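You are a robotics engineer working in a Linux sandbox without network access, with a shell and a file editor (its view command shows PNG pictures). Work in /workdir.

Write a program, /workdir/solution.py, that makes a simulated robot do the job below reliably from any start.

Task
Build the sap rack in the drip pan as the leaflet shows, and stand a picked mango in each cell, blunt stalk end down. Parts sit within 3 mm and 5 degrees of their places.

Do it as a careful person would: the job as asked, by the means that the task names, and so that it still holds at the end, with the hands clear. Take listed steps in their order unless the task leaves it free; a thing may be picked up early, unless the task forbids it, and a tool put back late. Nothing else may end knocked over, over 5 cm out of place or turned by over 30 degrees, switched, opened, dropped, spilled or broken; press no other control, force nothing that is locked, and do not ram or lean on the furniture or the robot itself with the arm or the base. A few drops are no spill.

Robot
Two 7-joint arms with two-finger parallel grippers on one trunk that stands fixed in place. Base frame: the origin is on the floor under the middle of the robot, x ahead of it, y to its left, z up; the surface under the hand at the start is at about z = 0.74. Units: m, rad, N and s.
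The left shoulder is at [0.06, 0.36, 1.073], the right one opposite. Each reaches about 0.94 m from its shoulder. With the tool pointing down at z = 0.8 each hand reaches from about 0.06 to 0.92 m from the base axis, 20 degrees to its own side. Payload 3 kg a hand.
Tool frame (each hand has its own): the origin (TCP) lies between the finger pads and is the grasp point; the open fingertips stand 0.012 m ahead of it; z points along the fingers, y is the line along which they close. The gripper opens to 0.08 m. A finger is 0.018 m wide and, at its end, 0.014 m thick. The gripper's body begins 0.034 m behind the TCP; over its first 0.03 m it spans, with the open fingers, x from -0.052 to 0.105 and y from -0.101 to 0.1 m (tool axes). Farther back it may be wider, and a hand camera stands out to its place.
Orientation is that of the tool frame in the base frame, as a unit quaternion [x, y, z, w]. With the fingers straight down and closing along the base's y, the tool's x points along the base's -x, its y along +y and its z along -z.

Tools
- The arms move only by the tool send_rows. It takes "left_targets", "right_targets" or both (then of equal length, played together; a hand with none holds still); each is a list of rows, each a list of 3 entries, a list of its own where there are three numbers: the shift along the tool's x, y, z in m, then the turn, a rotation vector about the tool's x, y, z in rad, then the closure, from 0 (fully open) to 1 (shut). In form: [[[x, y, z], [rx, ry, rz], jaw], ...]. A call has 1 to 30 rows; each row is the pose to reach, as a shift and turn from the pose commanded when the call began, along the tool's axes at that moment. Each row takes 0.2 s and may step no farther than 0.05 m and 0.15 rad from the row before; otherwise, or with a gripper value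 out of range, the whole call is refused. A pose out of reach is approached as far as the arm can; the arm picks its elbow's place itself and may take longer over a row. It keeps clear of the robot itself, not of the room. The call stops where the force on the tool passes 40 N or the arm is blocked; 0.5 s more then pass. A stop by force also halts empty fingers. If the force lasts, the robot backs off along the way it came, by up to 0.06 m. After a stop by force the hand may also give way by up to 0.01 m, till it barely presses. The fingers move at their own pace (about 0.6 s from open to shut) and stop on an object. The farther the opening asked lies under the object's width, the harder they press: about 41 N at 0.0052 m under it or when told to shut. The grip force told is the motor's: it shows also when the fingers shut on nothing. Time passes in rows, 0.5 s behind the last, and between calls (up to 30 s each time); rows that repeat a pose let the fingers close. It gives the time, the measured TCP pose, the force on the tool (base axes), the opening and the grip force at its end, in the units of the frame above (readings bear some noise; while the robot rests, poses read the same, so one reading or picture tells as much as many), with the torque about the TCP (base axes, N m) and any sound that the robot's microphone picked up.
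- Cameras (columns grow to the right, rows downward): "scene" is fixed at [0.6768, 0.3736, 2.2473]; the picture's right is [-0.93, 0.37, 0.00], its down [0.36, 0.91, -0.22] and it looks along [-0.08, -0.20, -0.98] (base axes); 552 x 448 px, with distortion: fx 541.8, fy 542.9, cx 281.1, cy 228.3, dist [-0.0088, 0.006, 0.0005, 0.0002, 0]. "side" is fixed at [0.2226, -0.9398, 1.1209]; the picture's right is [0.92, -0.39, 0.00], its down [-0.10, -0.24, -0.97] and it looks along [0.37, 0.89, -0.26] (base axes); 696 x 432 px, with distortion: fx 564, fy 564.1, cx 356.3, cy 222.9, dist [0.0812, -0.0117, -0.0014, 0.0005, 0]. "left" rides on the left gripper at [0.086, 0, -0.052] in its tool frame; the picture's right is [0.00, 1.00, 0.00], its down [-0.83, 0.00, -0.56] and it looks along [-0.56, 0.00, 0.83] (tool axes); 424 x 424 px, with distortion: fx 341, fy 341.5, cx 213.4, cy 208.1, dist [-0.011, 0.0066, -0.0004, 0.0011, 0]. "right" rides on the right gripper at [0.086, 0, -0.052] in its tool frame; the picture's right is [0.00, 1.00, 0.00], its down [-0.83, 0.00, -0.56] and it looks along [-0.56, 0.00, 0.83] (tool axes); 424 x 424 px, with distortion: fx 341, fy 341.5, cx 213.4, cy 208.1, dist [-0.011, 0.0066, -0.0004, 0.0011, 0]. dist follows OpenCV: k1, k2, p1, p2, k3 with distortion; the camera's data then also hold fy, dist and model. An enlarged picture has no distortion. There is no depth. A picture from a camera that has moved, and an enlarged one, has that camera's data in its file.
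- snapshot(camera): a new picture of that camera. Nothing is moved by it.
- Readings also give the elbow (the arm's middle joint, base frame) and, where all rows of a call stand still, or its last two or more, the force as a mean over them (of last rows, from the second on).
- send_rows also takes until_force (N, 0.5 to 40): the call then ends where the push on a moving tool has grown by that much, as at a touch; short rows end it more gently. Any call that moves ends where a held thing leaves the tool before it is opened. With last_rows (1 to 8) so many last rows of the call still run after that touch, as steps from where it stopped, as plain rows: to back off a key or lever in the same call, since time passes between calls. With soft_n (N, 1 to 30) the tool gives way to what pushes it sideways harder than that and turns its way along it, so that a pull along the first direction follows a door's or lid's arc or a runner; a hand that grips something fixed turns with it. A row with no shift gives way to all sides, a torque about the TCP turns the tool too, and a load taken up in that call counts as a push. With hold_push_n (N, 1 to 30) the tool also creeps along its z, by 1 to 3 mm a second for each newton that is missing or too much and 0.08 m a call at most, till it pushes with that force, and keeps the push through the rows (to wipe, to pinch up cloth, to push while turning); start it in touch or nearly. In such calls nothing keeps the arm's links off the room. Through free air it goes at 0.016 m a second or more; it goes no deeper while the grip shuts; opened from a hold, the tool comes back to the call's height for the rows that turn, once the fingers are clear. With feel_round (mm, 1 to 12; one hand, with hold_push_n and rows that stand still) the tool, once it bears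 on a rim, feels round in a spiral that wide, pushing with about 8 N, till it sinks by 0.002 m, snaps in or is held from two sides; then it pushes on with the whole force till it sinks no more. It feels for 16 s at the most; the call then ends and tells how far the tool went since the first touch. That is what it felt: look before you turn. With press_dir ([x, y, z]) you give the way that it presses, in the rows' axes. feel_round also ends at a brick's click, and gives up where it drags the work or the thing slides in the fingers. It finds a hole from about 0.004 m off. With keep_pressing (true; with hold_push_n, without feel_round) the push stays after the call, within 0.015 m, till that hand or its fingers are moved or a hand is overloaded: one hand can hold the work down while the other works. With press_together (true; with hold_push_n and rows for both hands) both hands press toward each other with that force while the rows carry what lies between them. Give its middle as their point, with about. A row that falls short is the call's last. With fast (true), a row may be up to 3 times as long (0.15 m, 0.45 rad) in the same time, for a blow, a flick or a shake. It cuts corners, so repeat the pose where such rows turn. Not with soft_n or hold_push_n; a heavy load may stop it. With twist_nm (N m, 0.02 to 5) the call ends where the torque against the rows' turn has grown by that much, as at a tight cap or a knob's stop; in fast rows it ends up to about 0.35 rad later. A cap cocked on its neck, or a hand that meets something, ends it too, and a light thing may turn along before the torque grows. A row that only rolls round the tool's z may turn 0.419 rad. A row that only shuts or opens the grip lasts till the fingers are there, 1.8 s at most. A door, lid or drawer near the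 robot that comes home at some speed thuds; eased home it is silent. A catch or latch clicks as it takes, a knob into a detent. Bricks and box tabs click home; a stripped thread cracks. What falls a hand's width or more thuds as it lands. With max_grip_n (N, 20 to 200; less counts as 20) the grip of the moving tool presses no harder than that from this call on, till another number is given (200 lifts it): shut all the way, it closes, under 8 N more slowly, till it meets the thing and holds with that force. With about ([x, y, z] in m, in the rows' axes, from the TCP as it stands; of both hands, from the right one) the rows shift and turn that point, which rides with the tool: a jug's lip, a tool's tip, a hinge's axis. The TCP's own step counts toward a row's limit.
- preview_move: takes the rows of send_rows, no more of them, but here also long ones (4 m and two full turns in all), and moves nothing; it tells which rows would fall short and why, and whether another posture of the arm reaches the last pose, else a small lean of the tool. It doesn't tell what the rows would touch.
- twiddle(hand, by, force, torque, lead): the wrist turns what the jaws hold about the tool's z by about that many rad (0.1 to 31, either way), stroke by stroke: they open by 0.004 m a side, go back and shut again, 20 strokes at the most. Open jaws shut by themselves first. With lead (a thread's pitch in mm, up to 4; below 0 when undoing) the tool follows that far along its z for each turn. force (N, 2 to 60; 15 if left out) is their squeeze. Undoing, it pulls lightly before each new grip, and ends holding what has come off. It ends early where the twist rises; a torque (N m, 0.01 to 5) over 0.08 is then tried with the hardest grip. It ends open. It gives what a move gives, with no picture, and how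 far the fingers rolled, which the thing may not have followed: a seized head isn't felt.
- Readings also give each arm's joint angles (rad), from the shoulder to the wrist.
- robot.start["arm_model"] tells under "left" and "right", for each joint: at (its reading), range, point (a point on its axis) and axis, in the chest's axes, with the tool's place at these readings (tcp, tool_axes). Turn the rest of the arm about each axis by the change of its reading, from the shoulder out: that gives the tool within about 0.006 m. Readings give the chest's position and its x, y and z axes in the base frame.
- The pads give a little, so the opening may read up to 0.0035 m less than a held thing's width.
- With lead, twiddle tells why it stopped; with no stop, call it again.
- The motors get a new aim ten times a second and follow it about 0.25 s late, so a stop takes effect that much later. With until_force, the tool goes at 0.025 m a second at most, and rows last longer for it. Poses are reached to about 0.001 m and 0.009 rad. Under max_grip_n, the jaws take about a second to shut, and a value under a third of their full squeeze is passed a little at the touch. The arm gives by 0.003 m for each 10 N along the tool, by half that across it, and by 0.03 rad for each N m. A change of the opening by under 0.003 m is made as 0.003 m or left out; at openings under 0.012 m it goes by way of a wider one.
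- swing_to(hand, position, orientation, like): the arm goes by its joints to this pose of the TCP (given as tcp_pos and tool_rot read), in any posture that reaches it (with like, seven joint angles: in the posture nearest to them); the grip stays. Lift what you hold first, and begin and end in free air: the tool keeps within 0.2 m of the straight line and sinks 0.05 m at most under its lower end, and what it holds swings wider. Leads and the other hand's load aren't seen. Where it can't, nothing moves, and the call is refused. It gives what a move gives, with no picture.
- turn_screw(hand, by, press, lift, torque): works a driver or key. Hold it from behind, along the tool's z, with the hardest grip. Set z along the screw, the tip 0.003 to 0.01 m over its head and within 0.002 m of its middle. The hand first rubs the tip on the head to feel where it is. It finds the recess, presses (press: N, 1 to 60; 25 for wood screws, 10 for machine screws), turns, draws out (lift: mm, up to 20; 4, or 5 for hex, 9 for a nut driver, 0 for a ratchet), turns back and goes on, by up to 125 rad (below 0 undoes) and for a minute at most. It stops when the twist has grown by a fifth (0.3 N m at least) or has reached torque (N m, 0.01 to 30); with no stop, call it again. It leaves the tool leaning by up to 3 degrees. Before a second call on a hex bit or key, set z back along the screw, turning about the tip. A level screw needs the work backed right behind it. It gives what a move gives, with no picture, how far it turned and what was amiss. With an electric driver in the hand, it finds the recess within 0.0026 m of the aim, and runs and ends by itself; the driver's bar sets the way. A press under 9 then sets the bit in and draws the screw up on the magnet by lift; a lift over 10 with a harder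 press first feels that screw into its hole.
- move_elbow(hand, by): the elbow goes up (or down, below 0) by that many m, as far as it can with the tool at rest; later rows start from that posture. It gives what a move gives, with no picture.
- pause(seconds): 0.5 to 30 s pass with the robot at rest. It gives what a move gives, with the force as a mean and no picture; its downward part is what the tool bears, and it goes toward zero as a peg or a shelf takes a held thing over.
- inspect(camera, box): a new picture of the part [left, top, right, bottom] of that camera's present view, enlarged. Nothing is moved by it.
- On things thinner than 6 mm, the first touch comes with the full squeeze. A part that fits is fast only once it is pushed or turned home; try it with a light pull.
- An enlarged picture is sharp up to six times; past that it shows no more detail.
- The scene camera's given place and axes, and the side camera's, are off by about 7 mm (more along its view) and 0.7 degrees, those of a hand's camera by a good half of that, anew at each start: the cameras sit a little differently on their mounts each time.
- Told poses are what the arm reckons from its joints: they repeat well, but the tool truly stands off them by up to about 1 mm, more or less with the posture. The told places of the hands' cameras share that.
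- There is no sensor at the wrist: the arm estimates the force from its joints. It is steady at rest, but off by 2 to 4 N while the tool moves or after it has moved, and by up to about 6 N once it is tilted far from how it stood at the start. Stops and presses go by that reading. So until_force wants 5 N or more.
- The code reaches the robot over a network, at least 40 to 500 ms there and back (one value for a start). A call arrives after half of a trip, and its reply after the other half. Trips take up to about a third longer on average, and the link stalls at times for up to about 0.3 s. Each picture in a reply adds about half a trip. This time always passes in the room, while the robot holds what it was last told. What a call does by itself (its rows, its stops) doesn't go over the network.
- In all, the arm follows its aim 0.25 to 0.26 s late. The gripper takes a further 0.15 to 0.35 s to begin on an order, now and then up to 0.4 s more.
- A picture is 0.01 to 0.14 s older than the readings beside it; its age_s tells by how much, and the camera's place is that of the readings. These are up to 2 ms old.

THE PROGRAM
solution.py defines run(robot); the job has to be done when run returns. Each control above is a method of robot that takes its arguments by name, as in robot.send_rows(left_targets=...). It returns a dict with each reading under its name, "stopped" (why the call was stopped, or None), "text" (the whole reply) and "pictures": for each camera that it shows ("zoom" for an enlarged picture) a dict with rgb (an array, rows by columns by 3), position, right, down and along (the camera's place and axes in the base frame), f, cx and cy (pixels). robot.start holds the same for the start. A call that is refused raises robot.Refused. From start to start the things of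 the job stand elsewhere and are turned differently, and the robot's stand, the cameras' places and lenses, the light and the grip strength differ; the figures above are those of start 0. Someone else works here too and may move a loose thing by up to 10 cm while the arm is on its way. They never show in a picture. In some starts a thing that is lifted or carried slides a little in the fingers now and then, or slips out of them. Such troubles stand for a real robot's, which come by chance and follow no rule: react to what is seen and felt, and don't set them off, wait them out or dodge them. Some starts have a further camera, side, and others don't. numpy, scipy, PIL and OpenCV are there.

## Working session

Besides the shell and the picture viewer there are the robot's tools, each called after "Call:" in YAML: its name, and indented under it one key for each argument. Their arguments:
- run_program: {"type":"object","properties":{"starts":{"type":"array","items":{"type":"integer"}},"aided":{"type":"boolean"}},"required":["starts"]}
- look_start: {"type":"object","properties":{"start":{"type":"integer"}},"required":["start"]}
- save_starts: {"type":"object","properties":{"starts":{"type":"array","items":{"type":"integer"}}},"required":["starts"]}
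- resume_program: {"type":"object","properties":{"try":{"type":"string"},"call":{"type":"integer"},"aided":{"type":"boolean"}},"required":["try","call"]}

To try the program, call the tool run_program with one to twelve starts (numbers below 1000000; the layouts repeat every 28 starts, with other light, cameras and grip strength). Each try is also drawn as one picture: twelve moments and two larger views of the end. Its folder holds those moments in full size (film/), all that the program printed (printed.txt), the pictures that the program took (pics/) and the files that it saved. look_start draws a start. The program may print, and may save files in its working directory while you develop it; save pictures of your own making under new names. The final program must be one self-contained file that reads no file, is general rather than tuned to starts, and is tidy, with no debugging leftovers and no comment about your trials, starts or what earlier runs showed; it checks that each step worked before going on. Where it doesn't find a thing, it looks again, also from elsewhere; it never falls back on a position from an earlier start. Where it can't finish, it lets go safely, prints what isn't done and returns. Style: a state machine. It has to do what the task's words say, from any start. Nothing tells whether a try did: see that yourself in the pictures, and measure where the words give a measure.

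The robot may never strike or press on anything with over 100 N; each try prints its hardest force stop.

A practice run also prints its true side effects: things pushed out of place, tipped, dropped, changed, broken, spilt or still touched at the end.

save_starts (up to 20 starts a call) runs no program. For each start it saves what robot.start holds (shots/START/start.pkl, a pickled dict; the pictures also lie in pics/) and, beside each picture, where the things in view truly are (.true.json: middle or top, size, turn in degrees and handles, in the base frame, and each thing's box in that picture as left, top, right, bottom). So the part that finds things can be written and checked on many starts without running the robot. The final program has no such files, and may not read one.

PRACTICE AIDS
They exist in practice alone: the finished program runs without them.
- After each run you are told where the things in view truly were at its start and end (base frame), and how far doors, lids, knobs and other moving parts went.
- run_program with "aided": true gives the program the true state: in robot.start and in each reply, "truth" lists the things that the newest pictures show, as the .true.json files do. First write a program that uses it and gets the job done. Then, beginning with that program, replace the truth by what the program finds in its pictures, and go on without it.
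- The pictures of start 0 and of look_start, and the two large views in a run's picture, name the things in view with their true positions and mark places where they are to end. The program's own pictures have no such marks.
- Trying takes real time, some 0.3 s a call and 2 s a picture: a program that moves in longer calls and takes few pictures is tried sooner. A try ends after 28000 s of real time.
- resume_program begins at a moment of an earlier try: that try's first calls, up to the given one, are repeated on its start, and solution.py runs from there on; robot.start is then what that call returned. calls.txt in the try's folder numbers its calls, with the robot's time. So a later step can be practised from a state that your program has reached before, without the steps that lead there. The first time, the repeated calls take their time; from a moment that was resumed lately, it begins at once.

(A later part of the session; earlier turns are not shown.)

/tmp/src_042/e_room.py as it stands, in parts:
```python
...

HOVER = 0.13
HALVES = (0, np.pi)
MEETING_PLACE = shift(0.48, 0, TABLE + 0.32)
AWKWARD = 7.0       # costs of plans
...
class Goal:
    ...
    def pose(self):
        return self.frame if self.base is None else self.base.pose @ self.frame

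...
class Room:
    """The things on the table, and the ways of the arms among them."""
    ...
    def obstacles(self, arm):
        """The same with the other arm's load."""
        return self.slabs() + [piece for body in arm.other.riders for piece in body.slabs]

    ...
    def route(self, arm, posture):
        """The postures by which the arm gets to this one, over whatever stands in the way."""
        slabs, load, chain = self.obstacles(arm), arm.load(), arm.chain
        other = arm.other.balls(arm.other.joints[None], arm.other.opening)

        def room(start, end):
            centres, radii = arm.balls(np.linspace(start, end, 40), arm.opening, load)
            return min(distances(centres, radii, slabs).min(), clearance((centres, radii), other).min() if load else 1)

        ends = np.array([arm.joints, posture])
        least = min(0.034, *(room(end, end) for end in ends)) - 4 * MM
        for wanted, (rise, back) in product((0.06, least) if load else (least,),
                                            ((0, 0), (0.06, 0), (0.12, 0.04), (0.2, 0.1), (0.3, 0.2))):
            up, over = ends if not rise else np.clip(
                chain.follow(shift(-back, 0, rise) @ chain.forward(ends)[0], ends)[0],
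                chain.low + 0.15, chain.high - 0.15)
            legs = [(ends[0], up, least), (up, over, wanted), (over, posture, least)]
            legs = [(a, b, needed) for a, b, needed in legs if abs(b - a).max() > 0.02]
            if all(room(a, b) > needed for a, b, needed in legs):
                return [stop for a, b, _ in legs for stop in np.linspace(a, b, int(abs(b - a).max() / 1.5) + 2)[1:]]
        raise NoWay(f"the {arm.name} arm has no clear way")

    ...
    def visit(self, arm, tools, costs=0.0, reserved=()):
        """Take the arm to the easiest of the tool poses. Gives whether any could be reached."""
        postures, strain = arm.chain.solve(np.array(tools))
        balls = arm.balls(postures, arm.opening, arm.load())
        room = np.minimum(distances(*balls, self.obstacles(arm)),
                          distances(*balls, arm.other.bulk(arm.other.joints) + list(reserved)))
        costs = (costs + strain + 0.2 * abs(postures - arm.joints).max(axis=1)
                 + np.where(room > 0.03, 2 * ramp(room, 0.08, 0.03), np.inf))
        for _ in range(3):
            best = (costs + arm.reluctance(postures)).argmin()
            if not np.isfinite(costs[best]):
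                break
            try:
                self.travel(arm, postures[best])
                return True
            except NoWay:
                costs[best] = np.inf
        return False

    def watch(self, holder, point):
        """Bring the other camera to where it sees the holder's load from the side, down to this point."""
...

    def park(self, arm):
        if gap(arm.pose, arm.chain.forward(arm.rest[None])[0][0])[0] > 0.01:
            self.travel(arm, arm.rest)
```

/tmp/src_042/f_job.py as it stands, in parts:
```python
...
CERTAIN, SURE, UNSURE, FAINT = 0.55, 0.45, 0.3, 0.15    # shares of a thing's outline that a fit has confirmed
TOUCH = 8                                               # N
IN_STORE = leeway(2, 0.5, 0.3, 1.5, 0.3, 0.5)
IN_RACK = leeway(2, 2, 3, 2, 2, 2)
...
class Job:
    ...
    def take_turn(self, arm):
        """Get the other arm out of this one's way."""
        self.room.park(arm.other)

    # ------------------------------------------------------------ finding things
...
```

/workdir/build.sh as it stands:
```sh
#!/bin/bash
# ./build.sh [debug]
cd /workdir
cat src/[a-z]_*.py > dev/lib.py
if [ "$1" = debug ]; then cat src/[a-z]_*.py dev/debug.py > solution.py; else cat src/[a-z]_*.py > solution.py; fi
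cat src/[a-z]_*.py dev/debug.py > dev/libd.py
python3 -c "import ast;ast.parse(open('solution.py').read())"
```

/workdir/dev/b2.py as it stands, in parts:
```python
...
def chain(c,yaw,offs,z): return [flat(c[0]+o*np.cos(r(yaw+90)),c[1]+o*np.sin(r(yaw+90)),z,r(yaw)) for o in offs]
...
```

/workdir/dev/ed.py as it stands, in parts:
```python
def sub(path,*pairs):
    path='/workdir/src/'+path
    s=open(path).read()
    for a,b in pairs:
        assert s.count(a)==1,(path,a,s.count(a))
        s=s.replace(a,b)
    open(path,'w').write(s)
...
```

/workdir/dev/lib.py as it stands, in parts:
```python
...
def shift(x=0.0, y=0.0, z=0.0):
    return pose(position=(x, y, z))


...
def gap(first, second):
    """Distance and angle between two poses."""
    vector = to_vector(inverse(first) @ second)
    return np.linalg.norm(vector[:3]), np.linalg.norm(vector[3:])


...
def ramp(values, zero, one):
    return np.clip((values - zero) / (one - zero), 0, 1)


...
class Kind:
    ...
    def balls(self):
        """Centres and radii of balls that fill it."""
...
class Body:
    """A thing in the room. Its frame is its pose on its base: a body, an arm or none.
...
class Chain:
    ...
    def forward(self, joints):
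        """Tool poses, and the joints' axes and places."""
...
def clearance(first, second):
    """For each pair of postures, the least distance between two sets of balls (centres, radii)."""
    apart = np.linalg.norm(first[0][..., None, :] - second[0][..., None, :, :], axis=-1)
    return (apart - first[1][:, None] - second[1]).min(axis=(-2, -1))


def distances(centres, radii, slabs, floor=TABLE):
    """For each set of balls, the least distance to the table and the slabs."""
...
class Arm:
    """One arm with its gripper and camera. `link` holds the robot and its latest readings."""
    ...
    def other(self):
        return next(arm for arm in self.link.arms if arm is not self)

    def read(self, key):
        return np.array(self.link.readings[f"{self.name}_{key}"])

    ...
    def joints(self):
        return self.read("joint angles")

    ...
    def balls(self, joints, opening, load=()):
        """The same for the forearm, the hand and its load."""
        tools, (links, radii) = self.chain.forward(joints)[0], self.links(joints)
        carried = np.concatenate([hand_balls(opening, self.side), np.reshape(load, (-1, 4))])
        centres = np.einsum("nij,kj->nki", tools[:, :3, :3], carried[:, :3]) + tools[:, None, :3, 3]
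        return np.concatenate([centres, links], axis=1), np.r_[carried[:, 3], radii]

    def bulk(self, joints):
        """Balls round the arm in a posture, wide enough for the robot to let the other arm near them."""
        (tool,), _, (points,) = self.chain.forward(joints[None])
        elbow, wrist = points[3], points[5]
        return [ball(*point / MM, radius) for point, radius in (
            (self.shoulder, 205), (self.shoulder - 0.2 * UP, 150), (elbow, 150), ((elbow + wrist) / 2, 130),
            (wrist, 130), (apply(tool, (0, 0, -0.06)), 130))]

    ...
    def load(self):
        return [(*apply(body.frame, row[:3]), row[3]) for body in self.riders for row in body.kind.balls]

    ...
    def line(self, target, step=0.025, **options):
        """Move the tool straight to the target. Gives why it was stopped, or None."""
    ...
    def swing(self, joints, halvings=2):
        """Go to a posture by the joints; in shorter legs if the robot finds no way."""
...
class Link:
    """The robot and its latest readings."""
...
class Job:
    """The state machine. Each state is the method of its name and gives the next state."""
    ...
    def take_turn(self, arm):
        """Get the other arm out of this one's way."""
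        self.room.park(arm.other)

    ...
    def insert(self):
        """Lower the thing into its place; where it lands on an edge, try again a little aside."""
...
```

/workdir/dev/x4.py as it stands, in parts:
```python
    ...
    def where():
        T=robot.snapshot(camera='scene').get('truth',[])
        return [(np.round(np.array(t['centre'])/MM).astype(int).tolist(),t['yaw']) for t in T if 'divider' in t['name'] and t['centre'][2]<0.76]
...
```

Call:
resume_program:
  try: "042_start27"
  call: 476

```text
start 27: the program ran to its end; ended at 829 s after 24 calls; force stops 0; side effects: none; picture: runs/046_start27/film.png
truly, at the start (base frame, m): drip pan middle [0.433, 0.12, 0.753], turned -161.0 degrees; end plate middle [0.414, -0.194, 0.795], turned 12.0 degrees; end plate middle [0.422, -0.235, 0.795], turned 12.0 degrees; cell divider middle [0.388, -0.07, 0.766], turned 12.0 degrees; cell divider middle [0.396, -0.112, 0.766], turned 12.0 degrees; cell divider middle [0.405, -0.153, 0.766], turned 12.0 degrees; bearer rod middle [0.623, 0.395, 0.761], turned -76.0 degrees; side rail middle [0.705, 0.415, 0.766], turned -76.0 degrees; bearer rod middle [0.663, 0.405, 0.761], turned -76.0 degrees; side rail middle [0.746, 0.425, 0.766], turned -76.0 degrees; picked mango middle [0.668, -0.094, 0.763], turned -14.0 degrees; picked mango middle [0.719, -0.212, 0.763], turned -6.0 degrees; picked mango middle [0.568, -0.325, 0.763], turned 24.0 degrees; picked mango middle [0.724, 0.068, 0.763], turned -60.0 degrees; plate stand middle [0.405, -0.153, 0.75], turned -78.0 degrees
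truly, at the end (base frame, m): drip pan middle [0.433, 0.12, 0.753], turned -161.0 degrees; end plate middle [0.303, 0.075, 0.792], turned 109.0 degrees; end plate middle [0.564, 0.165, 0.792], turned 109.0 degrees; cell divider middle [0.499, 0.143, 0.821], turned 109.0 degrees; cell divider middle [0.369, 0.098, 0.821], turned 109.0 degrees; cell divider middle [0.433, 0.121, 0.821], turned 109.0 degrees; bearer rod middle [0.428, 0.137, 0.784], turned 19.0 degrees; side rail middle [0.445, 0.088, 0.821], turned -161.0 degrees; bearer rod middle [0.439, 0.103, 0.784], turned -161.0 degrees; side rail middle [0.422, 0.153, 0.821], turned 19.0 degrees; picked mango middle [0.338, 0.086, 0.838], turned 153.0 degrees; picked mango middle [0.719, -0.212, 0.763], turned -6.0 degrees; picked mango middle [0.568, -0.325, 0.763], turned 24.0 degrees; picked mango middle [0.724, 0.068, 0.763], turned -60.0 degrees; plate stand middle [0.405, -0.153, 0.75], turned -78.0 degrees
[ 1.466 -0.166  0.679  2.805 -1.073  1.466  0.946] [ 0.08  -0.048  0.97 ]
0.5 gap to left -0.061 : it found no way there; nothing moved
0.25 gap to left -0.04 : it found no way there; nothing moved
0.125 gap to left 0.056 ok [ 1.192 -0.244  0.6    2.765 -0.948  1.457  0.745] asked [ 1.215 -0.24   0.576  2.762 -0.952  1.462  0.749] None 2.3
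   back ok [ 1.468 -0.166  0.679  2.806 -1.073  1.468  0.953] asked [ 1.466 -0.166  0.679  2.805 -1.073  1.466  0.946] None 1.6
0.06 gap to left 0.109 : it found no way there; nothing moved
0.375 gap to left -0.068 : it found no way there; nothing moved
0.625 gap to left 0.016 ok [ 0.206 -0.536  0.166  2.588 -0.463  1.445 -0.044] asked [ 0.213 -0.536  0.162  2.59  -0.467  1.445 -0.041] None 5.7
   back ok [ 1.45  -0.168  0.695  2.803 -1.068  1.463  0.941] asked [ 1.466 -0.166  0.679  2.805 -1.073  1.466  0.946] None 5.0
0.75 gap to left 0.125 ok [-0.031 -0.611  0.052  2.548 -0.349  1.443 -0.23 ] asked [-0.038 -0.61   0.058  2.548 -0.345  1.441 -0.238] None 5.3
   back ok [ 1.48  -0.168  0.665  2.806 -1.073  1.468  0.944] asked [ 1.466 -0.166  0.679  2.805 -1.073  1.466  0.946] None 5.0
0.5 ok [ 0.454 -0.463  0.276  2.632 -0.586  1.45   0.15 ] asked [ 0.464 -0.462  0.265  2.633 -0.588  1.449  0.157] None 2.6
   back ok [ 1.48  -0.162  0.665  2.805 -1.075  1.47   0.951] asked [ 1.466 -0.166  0.679  2.805 -1.073  1.466  0.946] None 2.6
0.25 ok [ 0.953 -0.319  0.483  2.723 -0.829  1.452  0.546] asked [ 0.965 -0.314  0.472  2.719 -0.83   1.458  0.551] None 1.9
   back : it found no way there; nothing moved
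0.125 ok [ 1.187 -0.244  0.604  2.763 -0.946  1.456  0.745] asked [ 1.215 -0.24   0.576  2.762 -0.952  1.462  0.749] None 1.6
   back ok [ 1.456 -0.175  0.688  2.808 -1.072  1.457  0.939] asked [ 1.466 -0.166  0.679  2.805 -1.073  1.466  0.946] None 1.6
0.06 : it found no way there; nothing moved
0.375 ok [ 0.702 -0.393  0.379  2.677 -0.703  1.449  0.349] asked [ 0.714 -0.388  0.369  2.676 -0.709  1.453  0.354] None 2.4
   back ok [ 1.475 -0.161  0.674  2.801 -1.072  1.473  0.948] asked [ 1.466 -0.166  0.679  2.805 -1.073  1.466  0.946] None 2.2
0.625 ok [ 0.208 -0.539  0.166  2.592 -0.464  1.443 -0.044] asked [ 0.213 -0.536  0.162  2.59  -0.467  1.445 -0.041] None 3.0
   back ok [ 1.457 -0.162  0.691  2.805 -1.077  1.468  0.953] asked [ 1.466 -0.166  0.679  2.805 -1.073  1.466  0.946] None 3.0
0.75 : it found no way there; nothing moved
```

```bash
cd /workdir; cat runs/046_start27/printed.txt
```

```text
[ 1.466 -0.166  0.679  2.805 -1.073  1.466  0.946] [ 0.08  -0.048  0.97 ]
0.5 gap to left -0.061 : it found no way there; nothing moved
0.25 gap to left -0.04 : it found no way there; nothing moved
0.125 gap to left 0.056 ok [ 1.192 -0.244  0.6    2.765 -0.948  1.457  0.745] asked [ 1.215 -0.24   0.576  2.762 -0.952  1.462  0.749] None 2.3
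   back ok [ 1.468 -0.166  0.679  2.806 -1.073  1.468  0.953] asked [ 1.466 -0.166  0.679  2.805 -1.073  1.466  0.946] None 1.6
0.06 gap to left 0.109 : it found no way there; nothing moved
0.375 gap to left -0.068 : it found no way there; nothing moved
0.625 gap to left 0.016 ok [ 0.206 -0.536  0.166  2.588 -0.463  1.445 -0.044] asked [ 0.213 -0.536  0.162  2.59  -0.467  1.445 -0.041] None 5.7
   back ok [ 1.45  -0.168  0.695  2.803 -1.068  1.463  0.941] asked [ 1.466 -0.166  0.679  2.805 -1.073  1.466  0.946] None 5.0
0.75 gap to left 0.125 ok [-0.031 -0.611  0.052  2.548 -0.349  1.443 -0.23 ] asked [-0.038 -0.61   0.058  2.548 -0.345  1.441 -0.238] None 5.3
   back ok [ 1.48  -0.168  0.665  2.806 -1.073  1.468  0.944] asked [ 1.466 -0.166  0.679  2.805 -1.073  1.466  0.946] None 5.0
0.5 ok [ 0.454 -0.463  0.276  2.632 -0.586  1.45   0.15 ] asked [ 0.464 -0.462  0.265  2.633 -0.588  1.449  0.157] None 2.6
   back ok [ 1.48  -0.162  0.665  2.805 -1.075  1.47   0.951] asked [ 1.466 -0.166  0.679  2.805 -1.073  1.466  0.946] None 2.6
0.25 ok [ 0.953 -0.319  0.483  2.723 -0.829  1.452  0.546] asked [ 0.965 -0.314  0.472  2.719 -0.83   1.458  0.551] None 1.9
   back : it found no way there; nothing moved
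0.125 ok [ 1.187 -0.244  0.604  2.763 -0.946  1.456  0.745] asked [ 1.215 -0.24   0.576  2.762 -0.952  1.462  0.749] None 1.6
   back ok [ 1.456 -0.175  0.688  2.808 -1.072  1.457  0.939] asked [ 1.466 -0.166  0.679  2.805 -1.073  1.466  0.946] None 1.6
0.06 : it found no way there; nothing moved
0.375 ok [ 0.702 -0.393  0.379  2.677 -0.703  1.449  0.349] asked [ 0.714 -0.388  0.369  2.676 -0.709  1.453  0.354] None 2.4
   back ok [ 1.475 -0.161  0.674  2.801 -1.072  1.473  0.948] asked [ 1.466 -0.166  0.679  2.805 -1.073  1.466  0.946] None 2.2
0.625 ok [ 0.208 -0.539  0.166  2.592 -0.464  1.443 -0.044] asked [ 0.213 -0.536  0.162  2.59  -0.467  1.445 -0.041] None 3.0
   back ok [ 1.457 -0.162  0.691  2.805 -1.077  1.468  0.953] asked [ 1.466 -0.166  0.679  2.805 -1.073  1.466  0.946] None 3.0
0.75 : it found no way there; nothing moved
```

```bash
cd /workdir; cat > dev/p1.py <<'E'
import sys, glob, pickle
sys.path.insert(0, 'dev')
from lib import *
np.set_printoptions(precision=2, suppress=True, linewidth=200)
class R: pass
tot = 0
for d in sorted(sum((glob.glob(f'runs/{p}_*') for p in sys.argv[1:]), [])):
    st, log = pickle.load(open(d + '/log.pkl', 'rb'))
    r = R(); r.start = st; link = Link(r); A = {a.name: a for a in link.arms}
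    out = []
    for n, (c, k, rep) in enumerate(log):
        if c == 'swing_to':
            a = A[k['hand']]; tot += 1
            path = np.linspace(a.joints, k['like'], 12)
            g = clearance(a.balls(path, a.opening), a.other.balls(a.other.joints[None], .08))
            if g.min() < 0.05:
                out.append(f"{n+1}{a.name[0]}:{g[0]:.2f}/{g.min():.2f}/{g[-1]:.2f} t{rep['time']-link.readings['time']:.1f}")
        if 'left_tcp_pos' in rep: link.readings = rep
    print(d[5:], ' '.join(out), '| refused', open(d + '/debug.txt').read().count('REFUSED'))
print(tot)
E
python3 dev/p1.py 040 041 038
```

```text
038_start84  | refused 0
038_start85 238r:0.05/-0.01/0.14 t2.3 253r:0.15/-0.01/0.05 t3.0 278r:0.40/0.04/0.04 t2.8 279r:0.04/-0.02/0.15 t3.1 294r:0.15/-0.02/0.04 t3.3 295r:0.04/0.04/0.40 t2.2 406r:0.38/0.02/0.02 t2.6 407r:0.02/-0.02/0.15 t2.3 422r:0.15/-0.03/0.02 t3.2 423r:0.02/0.02/0.38 t2.3 | refused 0
038_start86 338l:0.12/0.04/0.04 t1.9 339l:0.03/0.01/0.04 t3.0 340l:0.04/0.04/0.11 t2.8 | refused 4
038_start87  | refused 3
038_start88 431l:0.38/0.03/0.03 t3.1 432l:0.03/-0.05/0.16 t2.8 447l:0.16/-0.05/0.03 t4.8 448l:0.03/0.03/0.38 t2.8 | refused 3
038_start89 458r:0.09/0.02/0.17 t2.8 473r:0.17/0.02/0.09 t4.8 837l:0.06/0.02/0.02 t3.7 838l:0.02/0.02/0.10 t2.5 | refused 3
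040_start91 491r:0.10/0.02/0.16 t2.5 506r:0.16/0.02/0.10 t3.4 | refused 0
040_start92  | refused 0
040_start93  | refused 0
040_start94  | refused 0
040_start95  | refused 3
040_start96 188r:0.14/0.04/0.15 t2.4 203r:0.15/0.04/0.14 t2.8 230r:0.12/0.04/0.16 t2.2 245r:0.16/0.04/0.12 t2.7 401r:0.11/0.04/0.16 t2.3 416r:0.16/0.04/0.11 t2.7 | refused 0
041_start100 147r:0.10/0.03/0.16 t2.6 162r:0.16/0.04/0.10 t4.1 223r:0.08/0.03/0.18 t2.6 238r:0.18/0.03/0.08 t4.2 261r:0.41/0.04/0.04 t2.8 262r:0.04/-0.01/0.19 t3.3 277r:0.19/-0.01/0.05 t3.6 278r:0.05/0.05/0.41 t2.5 | refused 0
041_start101 458r:0.41/0.04/0.04 t4.1 473r:0.03/0.03/0.41 t4.0 | refused 0
041_start102  | refused 0
041_start97  | refused 0
041_start98 518r:0.14/0.04/0.04 t1.5 530r:0.04/0.04/0.31 t2.4 | refused 12
041_start99 108l:0.14/0.04/0.04 t1.5 109l:0.04/0.04/0.21 t3.0 | refused 3
3503
```

```bash
cd /workdir/dev; python3 - <<'E'
from ed import *
sub('f_job.py',("""TOUCH = 8                                               # N
""",""),
("""        \"\"\"Get the other arm out of this one's way.\"\"\"
        self.room.park(arm.other)
""","""        \"\"\"Get the other arm out of this one's way. If this one hems it in, this one makes room first.\"\"\"
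        try:
            self.room.park(arm.other)
        except NoWay:
            self.room.park(arm)
            self.room.park(arm.other)
"""))
sub('e_room.py',("""HOVER = 0.13
""","""HOVER = 0.13
TOUCH = 8           # N
"""),
("""        \"\"\"The postures by which the arm gets to this one, over whatever stands in the way.\"\"\"
""","""        \"\"\"The postures by which the arm gets to this one, over whatever stands in the way.

        An empty hand's way may cross the other arm: with no stop there, the robot itself goes round it.
        \"\"\"
"""),
("""                return [stop for a, b, _ in legs for stop in np.linspace(a, b, int(abs(b - a).max() / 1.5) + 2)[1:]]
""","""                stops = [stop for a, b, _ in legs for stop in np.linspace(a, b, int(abs(b - a).max() / 1.5) + 2)[1:]]
                return [stop for stop in stops[:-1]
                        if load or clearance(arm.balls(stop[None], arm.opening), other).min() > 0.03] + stops[-1:]
"""),
("""        balls = arm.balls(postures, arm.opening, arm.load())
        room = np.minimum(distances(*balls, self.obstacles(arm)),
                          distances(*balls, arm.other.bulk(arm.other.joints) + list(reserved)))
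        costs = (costs + strain + 0.2 * abs(postures - arm.joints).max(axis=1)
                 + np.where(room > 0.03, 2 * ramp(room, 0.08, 0.03), np.inf))
""","""        balls, other = arm.balls(postures, arm.opening, arm.load()), arm.other.bulk(arm.other.joints)
        room = distances(*balls, self.obstacles(arm) + other + list(reserved))
        passing = np.min([distances(*arm.balls(between, arm.opening), other)
                          for between in np.linspace(arm.joints, postures, 9)[1:-1]], axis=0)
        costs = (costs + strain + 0.2 * abs(postures - arm.joints).max(axis=1) + 6 * ramp(passing, 0.02, -0.06)
                 + np.where(room > 0.03, 2 * ramp(room, 0.08, 0.03), np.inf))
"""),
("""    def park(self, arm):
        if gap(arm.pose, arm.chain.forward(arm.rest[None])[0][0])[0] > 0.01:
            self.travel(arm, arm.rest)
""","""    def park(self, arm):
        \"\"\"Take the arm to its rest. If it finds no way, the hand first goes a part of it in a straight line.\"\"\"
        way = (arm.chain.forward(arm.rest[None])[0][0] - arm.pose)[:3, 3]
        if np.linalg.norm(way) > 0.01:
            try:
                self.travel(arm, arm.rest)
            except NoWay:
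                arm.line(shift(*0.4 * way) @ arm.pose, 0.01, until_force=2 * TOUCH)
                self.travel(arm, arm.rest)
"""))
E
cd ..; cp dev/lib.py /tmp/lib_old.py; ./build.sh debug; cat > dev/p2.py <<'E'
# old and new choice of watching posture on logged moments
import sys, glob, pickle, time
sys.path.insert(0, 'dev'); sys.path.insert(0, '/tmp')
import numpy as np
import lib, lib_old
np.set_printoptions(precision=2, suppress=True, linewidth=200)
class R: pass
res = {0: [], 1: []}
for d in sorted(sum((glob.glob(f'runs/{p}_*') for p in sys.argv[1:]), [])):
    st, log = pickle.load(open(d + '/log.pkl', 'rb')); fits = pickle.load(open(d + '/fits.pkl', 'rb'))
    last = -99; out = []
    for no, F in fits.items():
        held = [b for b in F['bodies'] if isinstance(b[2], str)]
        if not held or F['call'] < last + 25: continue
        rep = log[F['call'] - 1][2]
        if 'left_tcp_pos' not in rep or rep[held[0][2] + '_tcp_pos'][2] < 0.88: continue
        last = F['call']; row = []
        for v, L in enumerate((lib_old, lib)):
            r = R(); r.start = st; link = L.Link(r); A = {a.name: a for a in link.arms}
            h = A[held[0][2]]; w = h.other
            link.readings = dict(rep); link.readings[w.name + '_joint angles'] = w.rest; link.readings[w.name + '_gripper_width'] = .08
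            K = {k.name: k for k in L.LEAFLET_ORDER + L.FIXTURES}
            B = [L.Body(K[k.strip('*')], f) for k, f, _, _ in F['bodies']]
            for b, (_, _, base, seat) in zip(B, F['bodies']):
                if base is not None: b.base = A[base] if isinstance(base, str) else B[base]; b.base.riders.append(b)
            room = L.Room(link.arms, B); got = []
            w.set_opening = lambda *a, **k: None
            def travel(arm, q): room.route(arm, q); got.append(q)
            room.travel = travel
            t = time.time(); room.watch(h, h.riders[0].middle - L.HOVER * L.UP); t = time.time() - t
            if got:
                cam = w.chain.forward(got[0][None])[0][0] @ w.mount
                g = L.clearance(w.balls(np.linspace(w.rest, got[0], 20), .08), h.balls(h.joints[None], .02)).min()
                row.append((abs(cam[:3, 2] @ h.pose[:3, 1]), g, cam[0, 3], t))
            else: row.append((0, 1, 0, t))
            res[v].append(row[-1])
        if abs(row[0][0] - row[1][0]) > 0.01 or min(row[0][1], row[1][1]) < 0.04: out.append(f"{held[0][0][-5:]} sq {row[0][0]:.2f}>{row[1][0]:.2f} gap {row[0][1]:.2f}>{row[1][1]:.2f} x {row[0][2]:.2f}>{row[1][2]:.2f}")
    print(d[5:], '; '.join(out))
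for v in res: a = np.array(res[v]); print(len(a), a.mean(0), (a[:, 1] < .04).sum(), (a[:, 1] < 0.0).sum(), (a[:, 0] == 0).sum())
E
python3 dev/p2.py 041 040 038
```

```text
038_start84 
038_start85 
038_start86 
038_start87 
038_start88 
038_start89 
040_start91 
040_start92 
040_start93 
040_start94 
040_start95 
040_start96 
041_start100 
041_start101 
041_start102 
041_start97 
041_start98 
041_start99 /workdir/dev/p2.py:39: RuntimeWarning: Mean of empty slice.
  for v in res: a = np.array(res[v]); print(len(a), a.mean(0), (a[:, 1] < .04).sum(), (a[:, 1] < 0.0).sum(), (a[:, 0] == 0).sum())
numpy/_core/_methods.py:144: RuntimeWarning: invalid value encountered in scalar divide
  ret = ret.dtype.type(ret / rcount)
Traceback (most recent call last):
  File "/workdir/dev/p2.py", line 39, in <module>
    for v in res: a = np.array(res[v]); print(len(a), a.mean(0), (a[:, 1] < .04).sum(), (a[:, 1] < 0.0).sum(), (a[:, 0] == 0).sum())
                                                                  ~^^^^^^
IndexError: too many indices for array: array is 1-dimensional, but 2 were indexed
```

```bash
cd /workdir; sed -i "s/rep = log\[F\['call'\] - 1\]\[2\]/rep = next(l[2] for l in log[:F['call']][::-1] if 'left_tcp_pos' in l[2])/" dev/p2.py; time python3 dev/p2.py 041 040 038
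```

```text
038_start84 
038_start85  rail sq 0.89>0.68 gap -0.03>0.08 x 0.21>0.79
038_start86 plate sq 0.97>0.83 gap 0.01>0.20 x 0.27>0.40; vider sq 0.96>0.70 gap -0.08>0.11 x 0.07>0.74
038_start87 
038_start88 
038_start89 vider sq 0.88>0.88 gap 0.02>0.02 x 0.19>0.19; mango sq 0.90>0.63 gap -0.09>0.08 x 0.07>0.66
040_start91 vider sq 0.96>0.96 gap 0.02>0.02 x 0.19>0.19
040_start92 
040_start93 
040_start94 
040_start95 vider sq 0.92>0.72 gap -0.09>0.17 x 0.04>0.25
040_start96  rail sq 0.96>0.96 gap 0.04>0.04 x 0.20>0.20
041_start100  rail sq 0.86>0.90 gap 0.03>0.06 x 0.23>0.24;  rail sq 0.85>0.67 gap -0.01>0.08 x 0.17>0.78
041_start101 vider sq 0.97>0.87 gap 0.02>0.07 x 0.20>0.20; mango sq 0.54>0.54 gap 0.04>0.04 x 0.75>0.75
041_start102 
041_start97 
041_start98 ango* sq 0.94>0.94 gap -0.09>-0.09 x 0.04>0.04; mango sq 0.88>0.70 gap -0.11>0.06 x -0.01>0.63
041_start99 plate sq 0.95>0.78 gap -0.07>0.21 x 0.08>0.29; vider sq 0.95>0.78 gap -0.07>0.20 x 0.14>0.36
200 [0.92 0.14 0.53 0.39] 16 9 1
200 [0.91 0.15 0.54 0.47] 5 1 1
real	3m16.424s
user	3m15.308s
sys	0m1.020s
```

```bash
cd /workdir; cat > dev/x9.py <<'E'


def run(robot):
    np.set_printoptions(precision=2, suppress=True, linewidth=200)
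    import pickle
    st, _ = pickle.load(open('/workdir/runs/041_start97/log.pkl', 'rb'))
    now = robot.start
    robot.start = {**now, 'pictures': st['pictures']}
    job = Job(robot); arm, left = job.arms; room = job.room
    q0 = arm.joints
    call = Link.call
    def logged(self, c, **k):
        try: r = call(self, c, **k)
        except NoWay: print('  refused', k.get('hand')); raise
        print('  ', c, k.get('hand', ''), arm.pose[:3, 3], r['stopped'], round(r['time'])); return r
    Link.call = logged
    def back():
        for _ in range(4):
            try: arm.swing(q0, 0); return
            except NoWay: pass
    print('new route'); job.take_turn(left); back()
    route = Room.route
    Room.route = lambda self, a, q: list(np.linspace(a.joints, q, int(abs(q - a.joints).max() / 1.5) + 2)[1:])
    print('line'); job.take_turn(left); back()
    print('make room'); Arm.line = lambda *a, **k: None; job.take_turn(left)
E
cat dev/lib.py dev/x9.py > solution.py
```

```text
(no output)
```

Call:
resume_program:
  try: "042_start27"
  call: 476

```text
start 27: the program ran to its end; ended at 821 s after 21 calls; force stops 0; side effects: none; picture: runs/047_start27/film.png
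truly, at the start (base frame, m): drip pan middle [0.433, 0.12, 0.753], turned -161.0 degrees; end plate middle [0.414, -0.194, 0.795], turned 12.0 degrees; end plate middle [0.422, -0.235, 0.795], turned 12.0 degrees; cell divider middle [0.388, -0.07, 0.766], turned 12.0 degrees; cell divider middle [0.396, -0.112, 0.766], turned 12.0 degrees; cell divider middle [0.405, -0.153, 0.766], turned 12.0 degrees; bearer rod middle [0.623, 0.395, 0.761], turned -76.0 degrees; side rail middle [0.705, 0.415, 0.766], turned -76.0 degrees; bearer rod middle [0.663, 0.405, 0.761], turned -76.0 degrees; side rail middle [0.746, 0.425, 0.766], turned -76.0 degrees; picked mango middle [0.668, -0.094, 0.763], turned -14.0 degrees; picked mango middle [0.719, -0.212, 0.763], turned -6.0 degrees; picked mango middle [0.568, -0.325, 0.763], turned 24.0 degrees; picked mango middle [0.724, 0.068, 0.763], turned -60.0 degrees; plate stand middle [0.405, -0.153, 0.75], turned -78.0 degrees
truly, at the end (base frame, m): drip pan middle [0.433, 0.12, 0.753], turned -161.0 degrees; end plate middle [0.303, 0.075, 0.792], turned 109.0 degrees; end plate middle [0.564, 0.165, 0.792], turned 109.0 degrees; cell divider middle [0.499, 0.143, 0.821], turned 109.0 degrees; cell divider middle [0.369, 0.098, 0.821], turned 109.0 degrees; cell divider middle [0.433, 0.121, 0.821], turned 109.0 degrees; bearer rod middle [0.428, 0.137, 0.784], turned 19.0 degrees; side rail middle [0.445, 0.088, 0.821], turned -161.0 degrees; bearer rod middle [0.439, 0.103, 0.784], turned -161.0 degrees; side rail middle [0.422, 0.153, 0.821], turned 19.0 degrees; picked mango middle [0.338, 0.086, 0.838], turned 153.0 degrees; picked mango middle [0.719, -0.212, 0.763], turned -6.0 degrees; picked mango middle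 [0.568, -0.325, 0.763], turned 24.0 degrees; picked mango middle [0.724, 0.068, 0.763], turned -60.0 degrees
new route
   swing_to right [ 0.3  -0.58  1.18] None 783
   swing_to right [ 0.08 -0.05  0.97] None 788
line
  refused right
  refused right
   swing_to right [ 0.17 -0.07  0.99] None 791
  refused right
   send_rows  [ 0.21 -0.16  1.03] None 796
   swing_to right [ 0.32 -0.33  1.06] None 800
   swing_to right [ 0.3  -0.58  1.18] None 803
   swing_to right [ 0.08 -0.05  0.97] None 808
make room
  refused right
  refused right
   swing_to right [ 0.18 -0.07  0.99] None 810
  refused right
  refused right
  refused right
  refused right
   swing_to left [ 0.17 -0.07  0.99] None 814
   swing_to left [ 0.17 -0.07  0.99] None 816
   swing_to right [ 0.37 -0.29  1.07] None 819
   swing_to right [ 0.3  -0.58  1.18] None 821
```

```bash
cd /workdir; ./build.sh debug; rm -rf runs/0[0-2][0-9]_*/pics runs/03[0-7]_*/dbg
```

```text
(no output)
```

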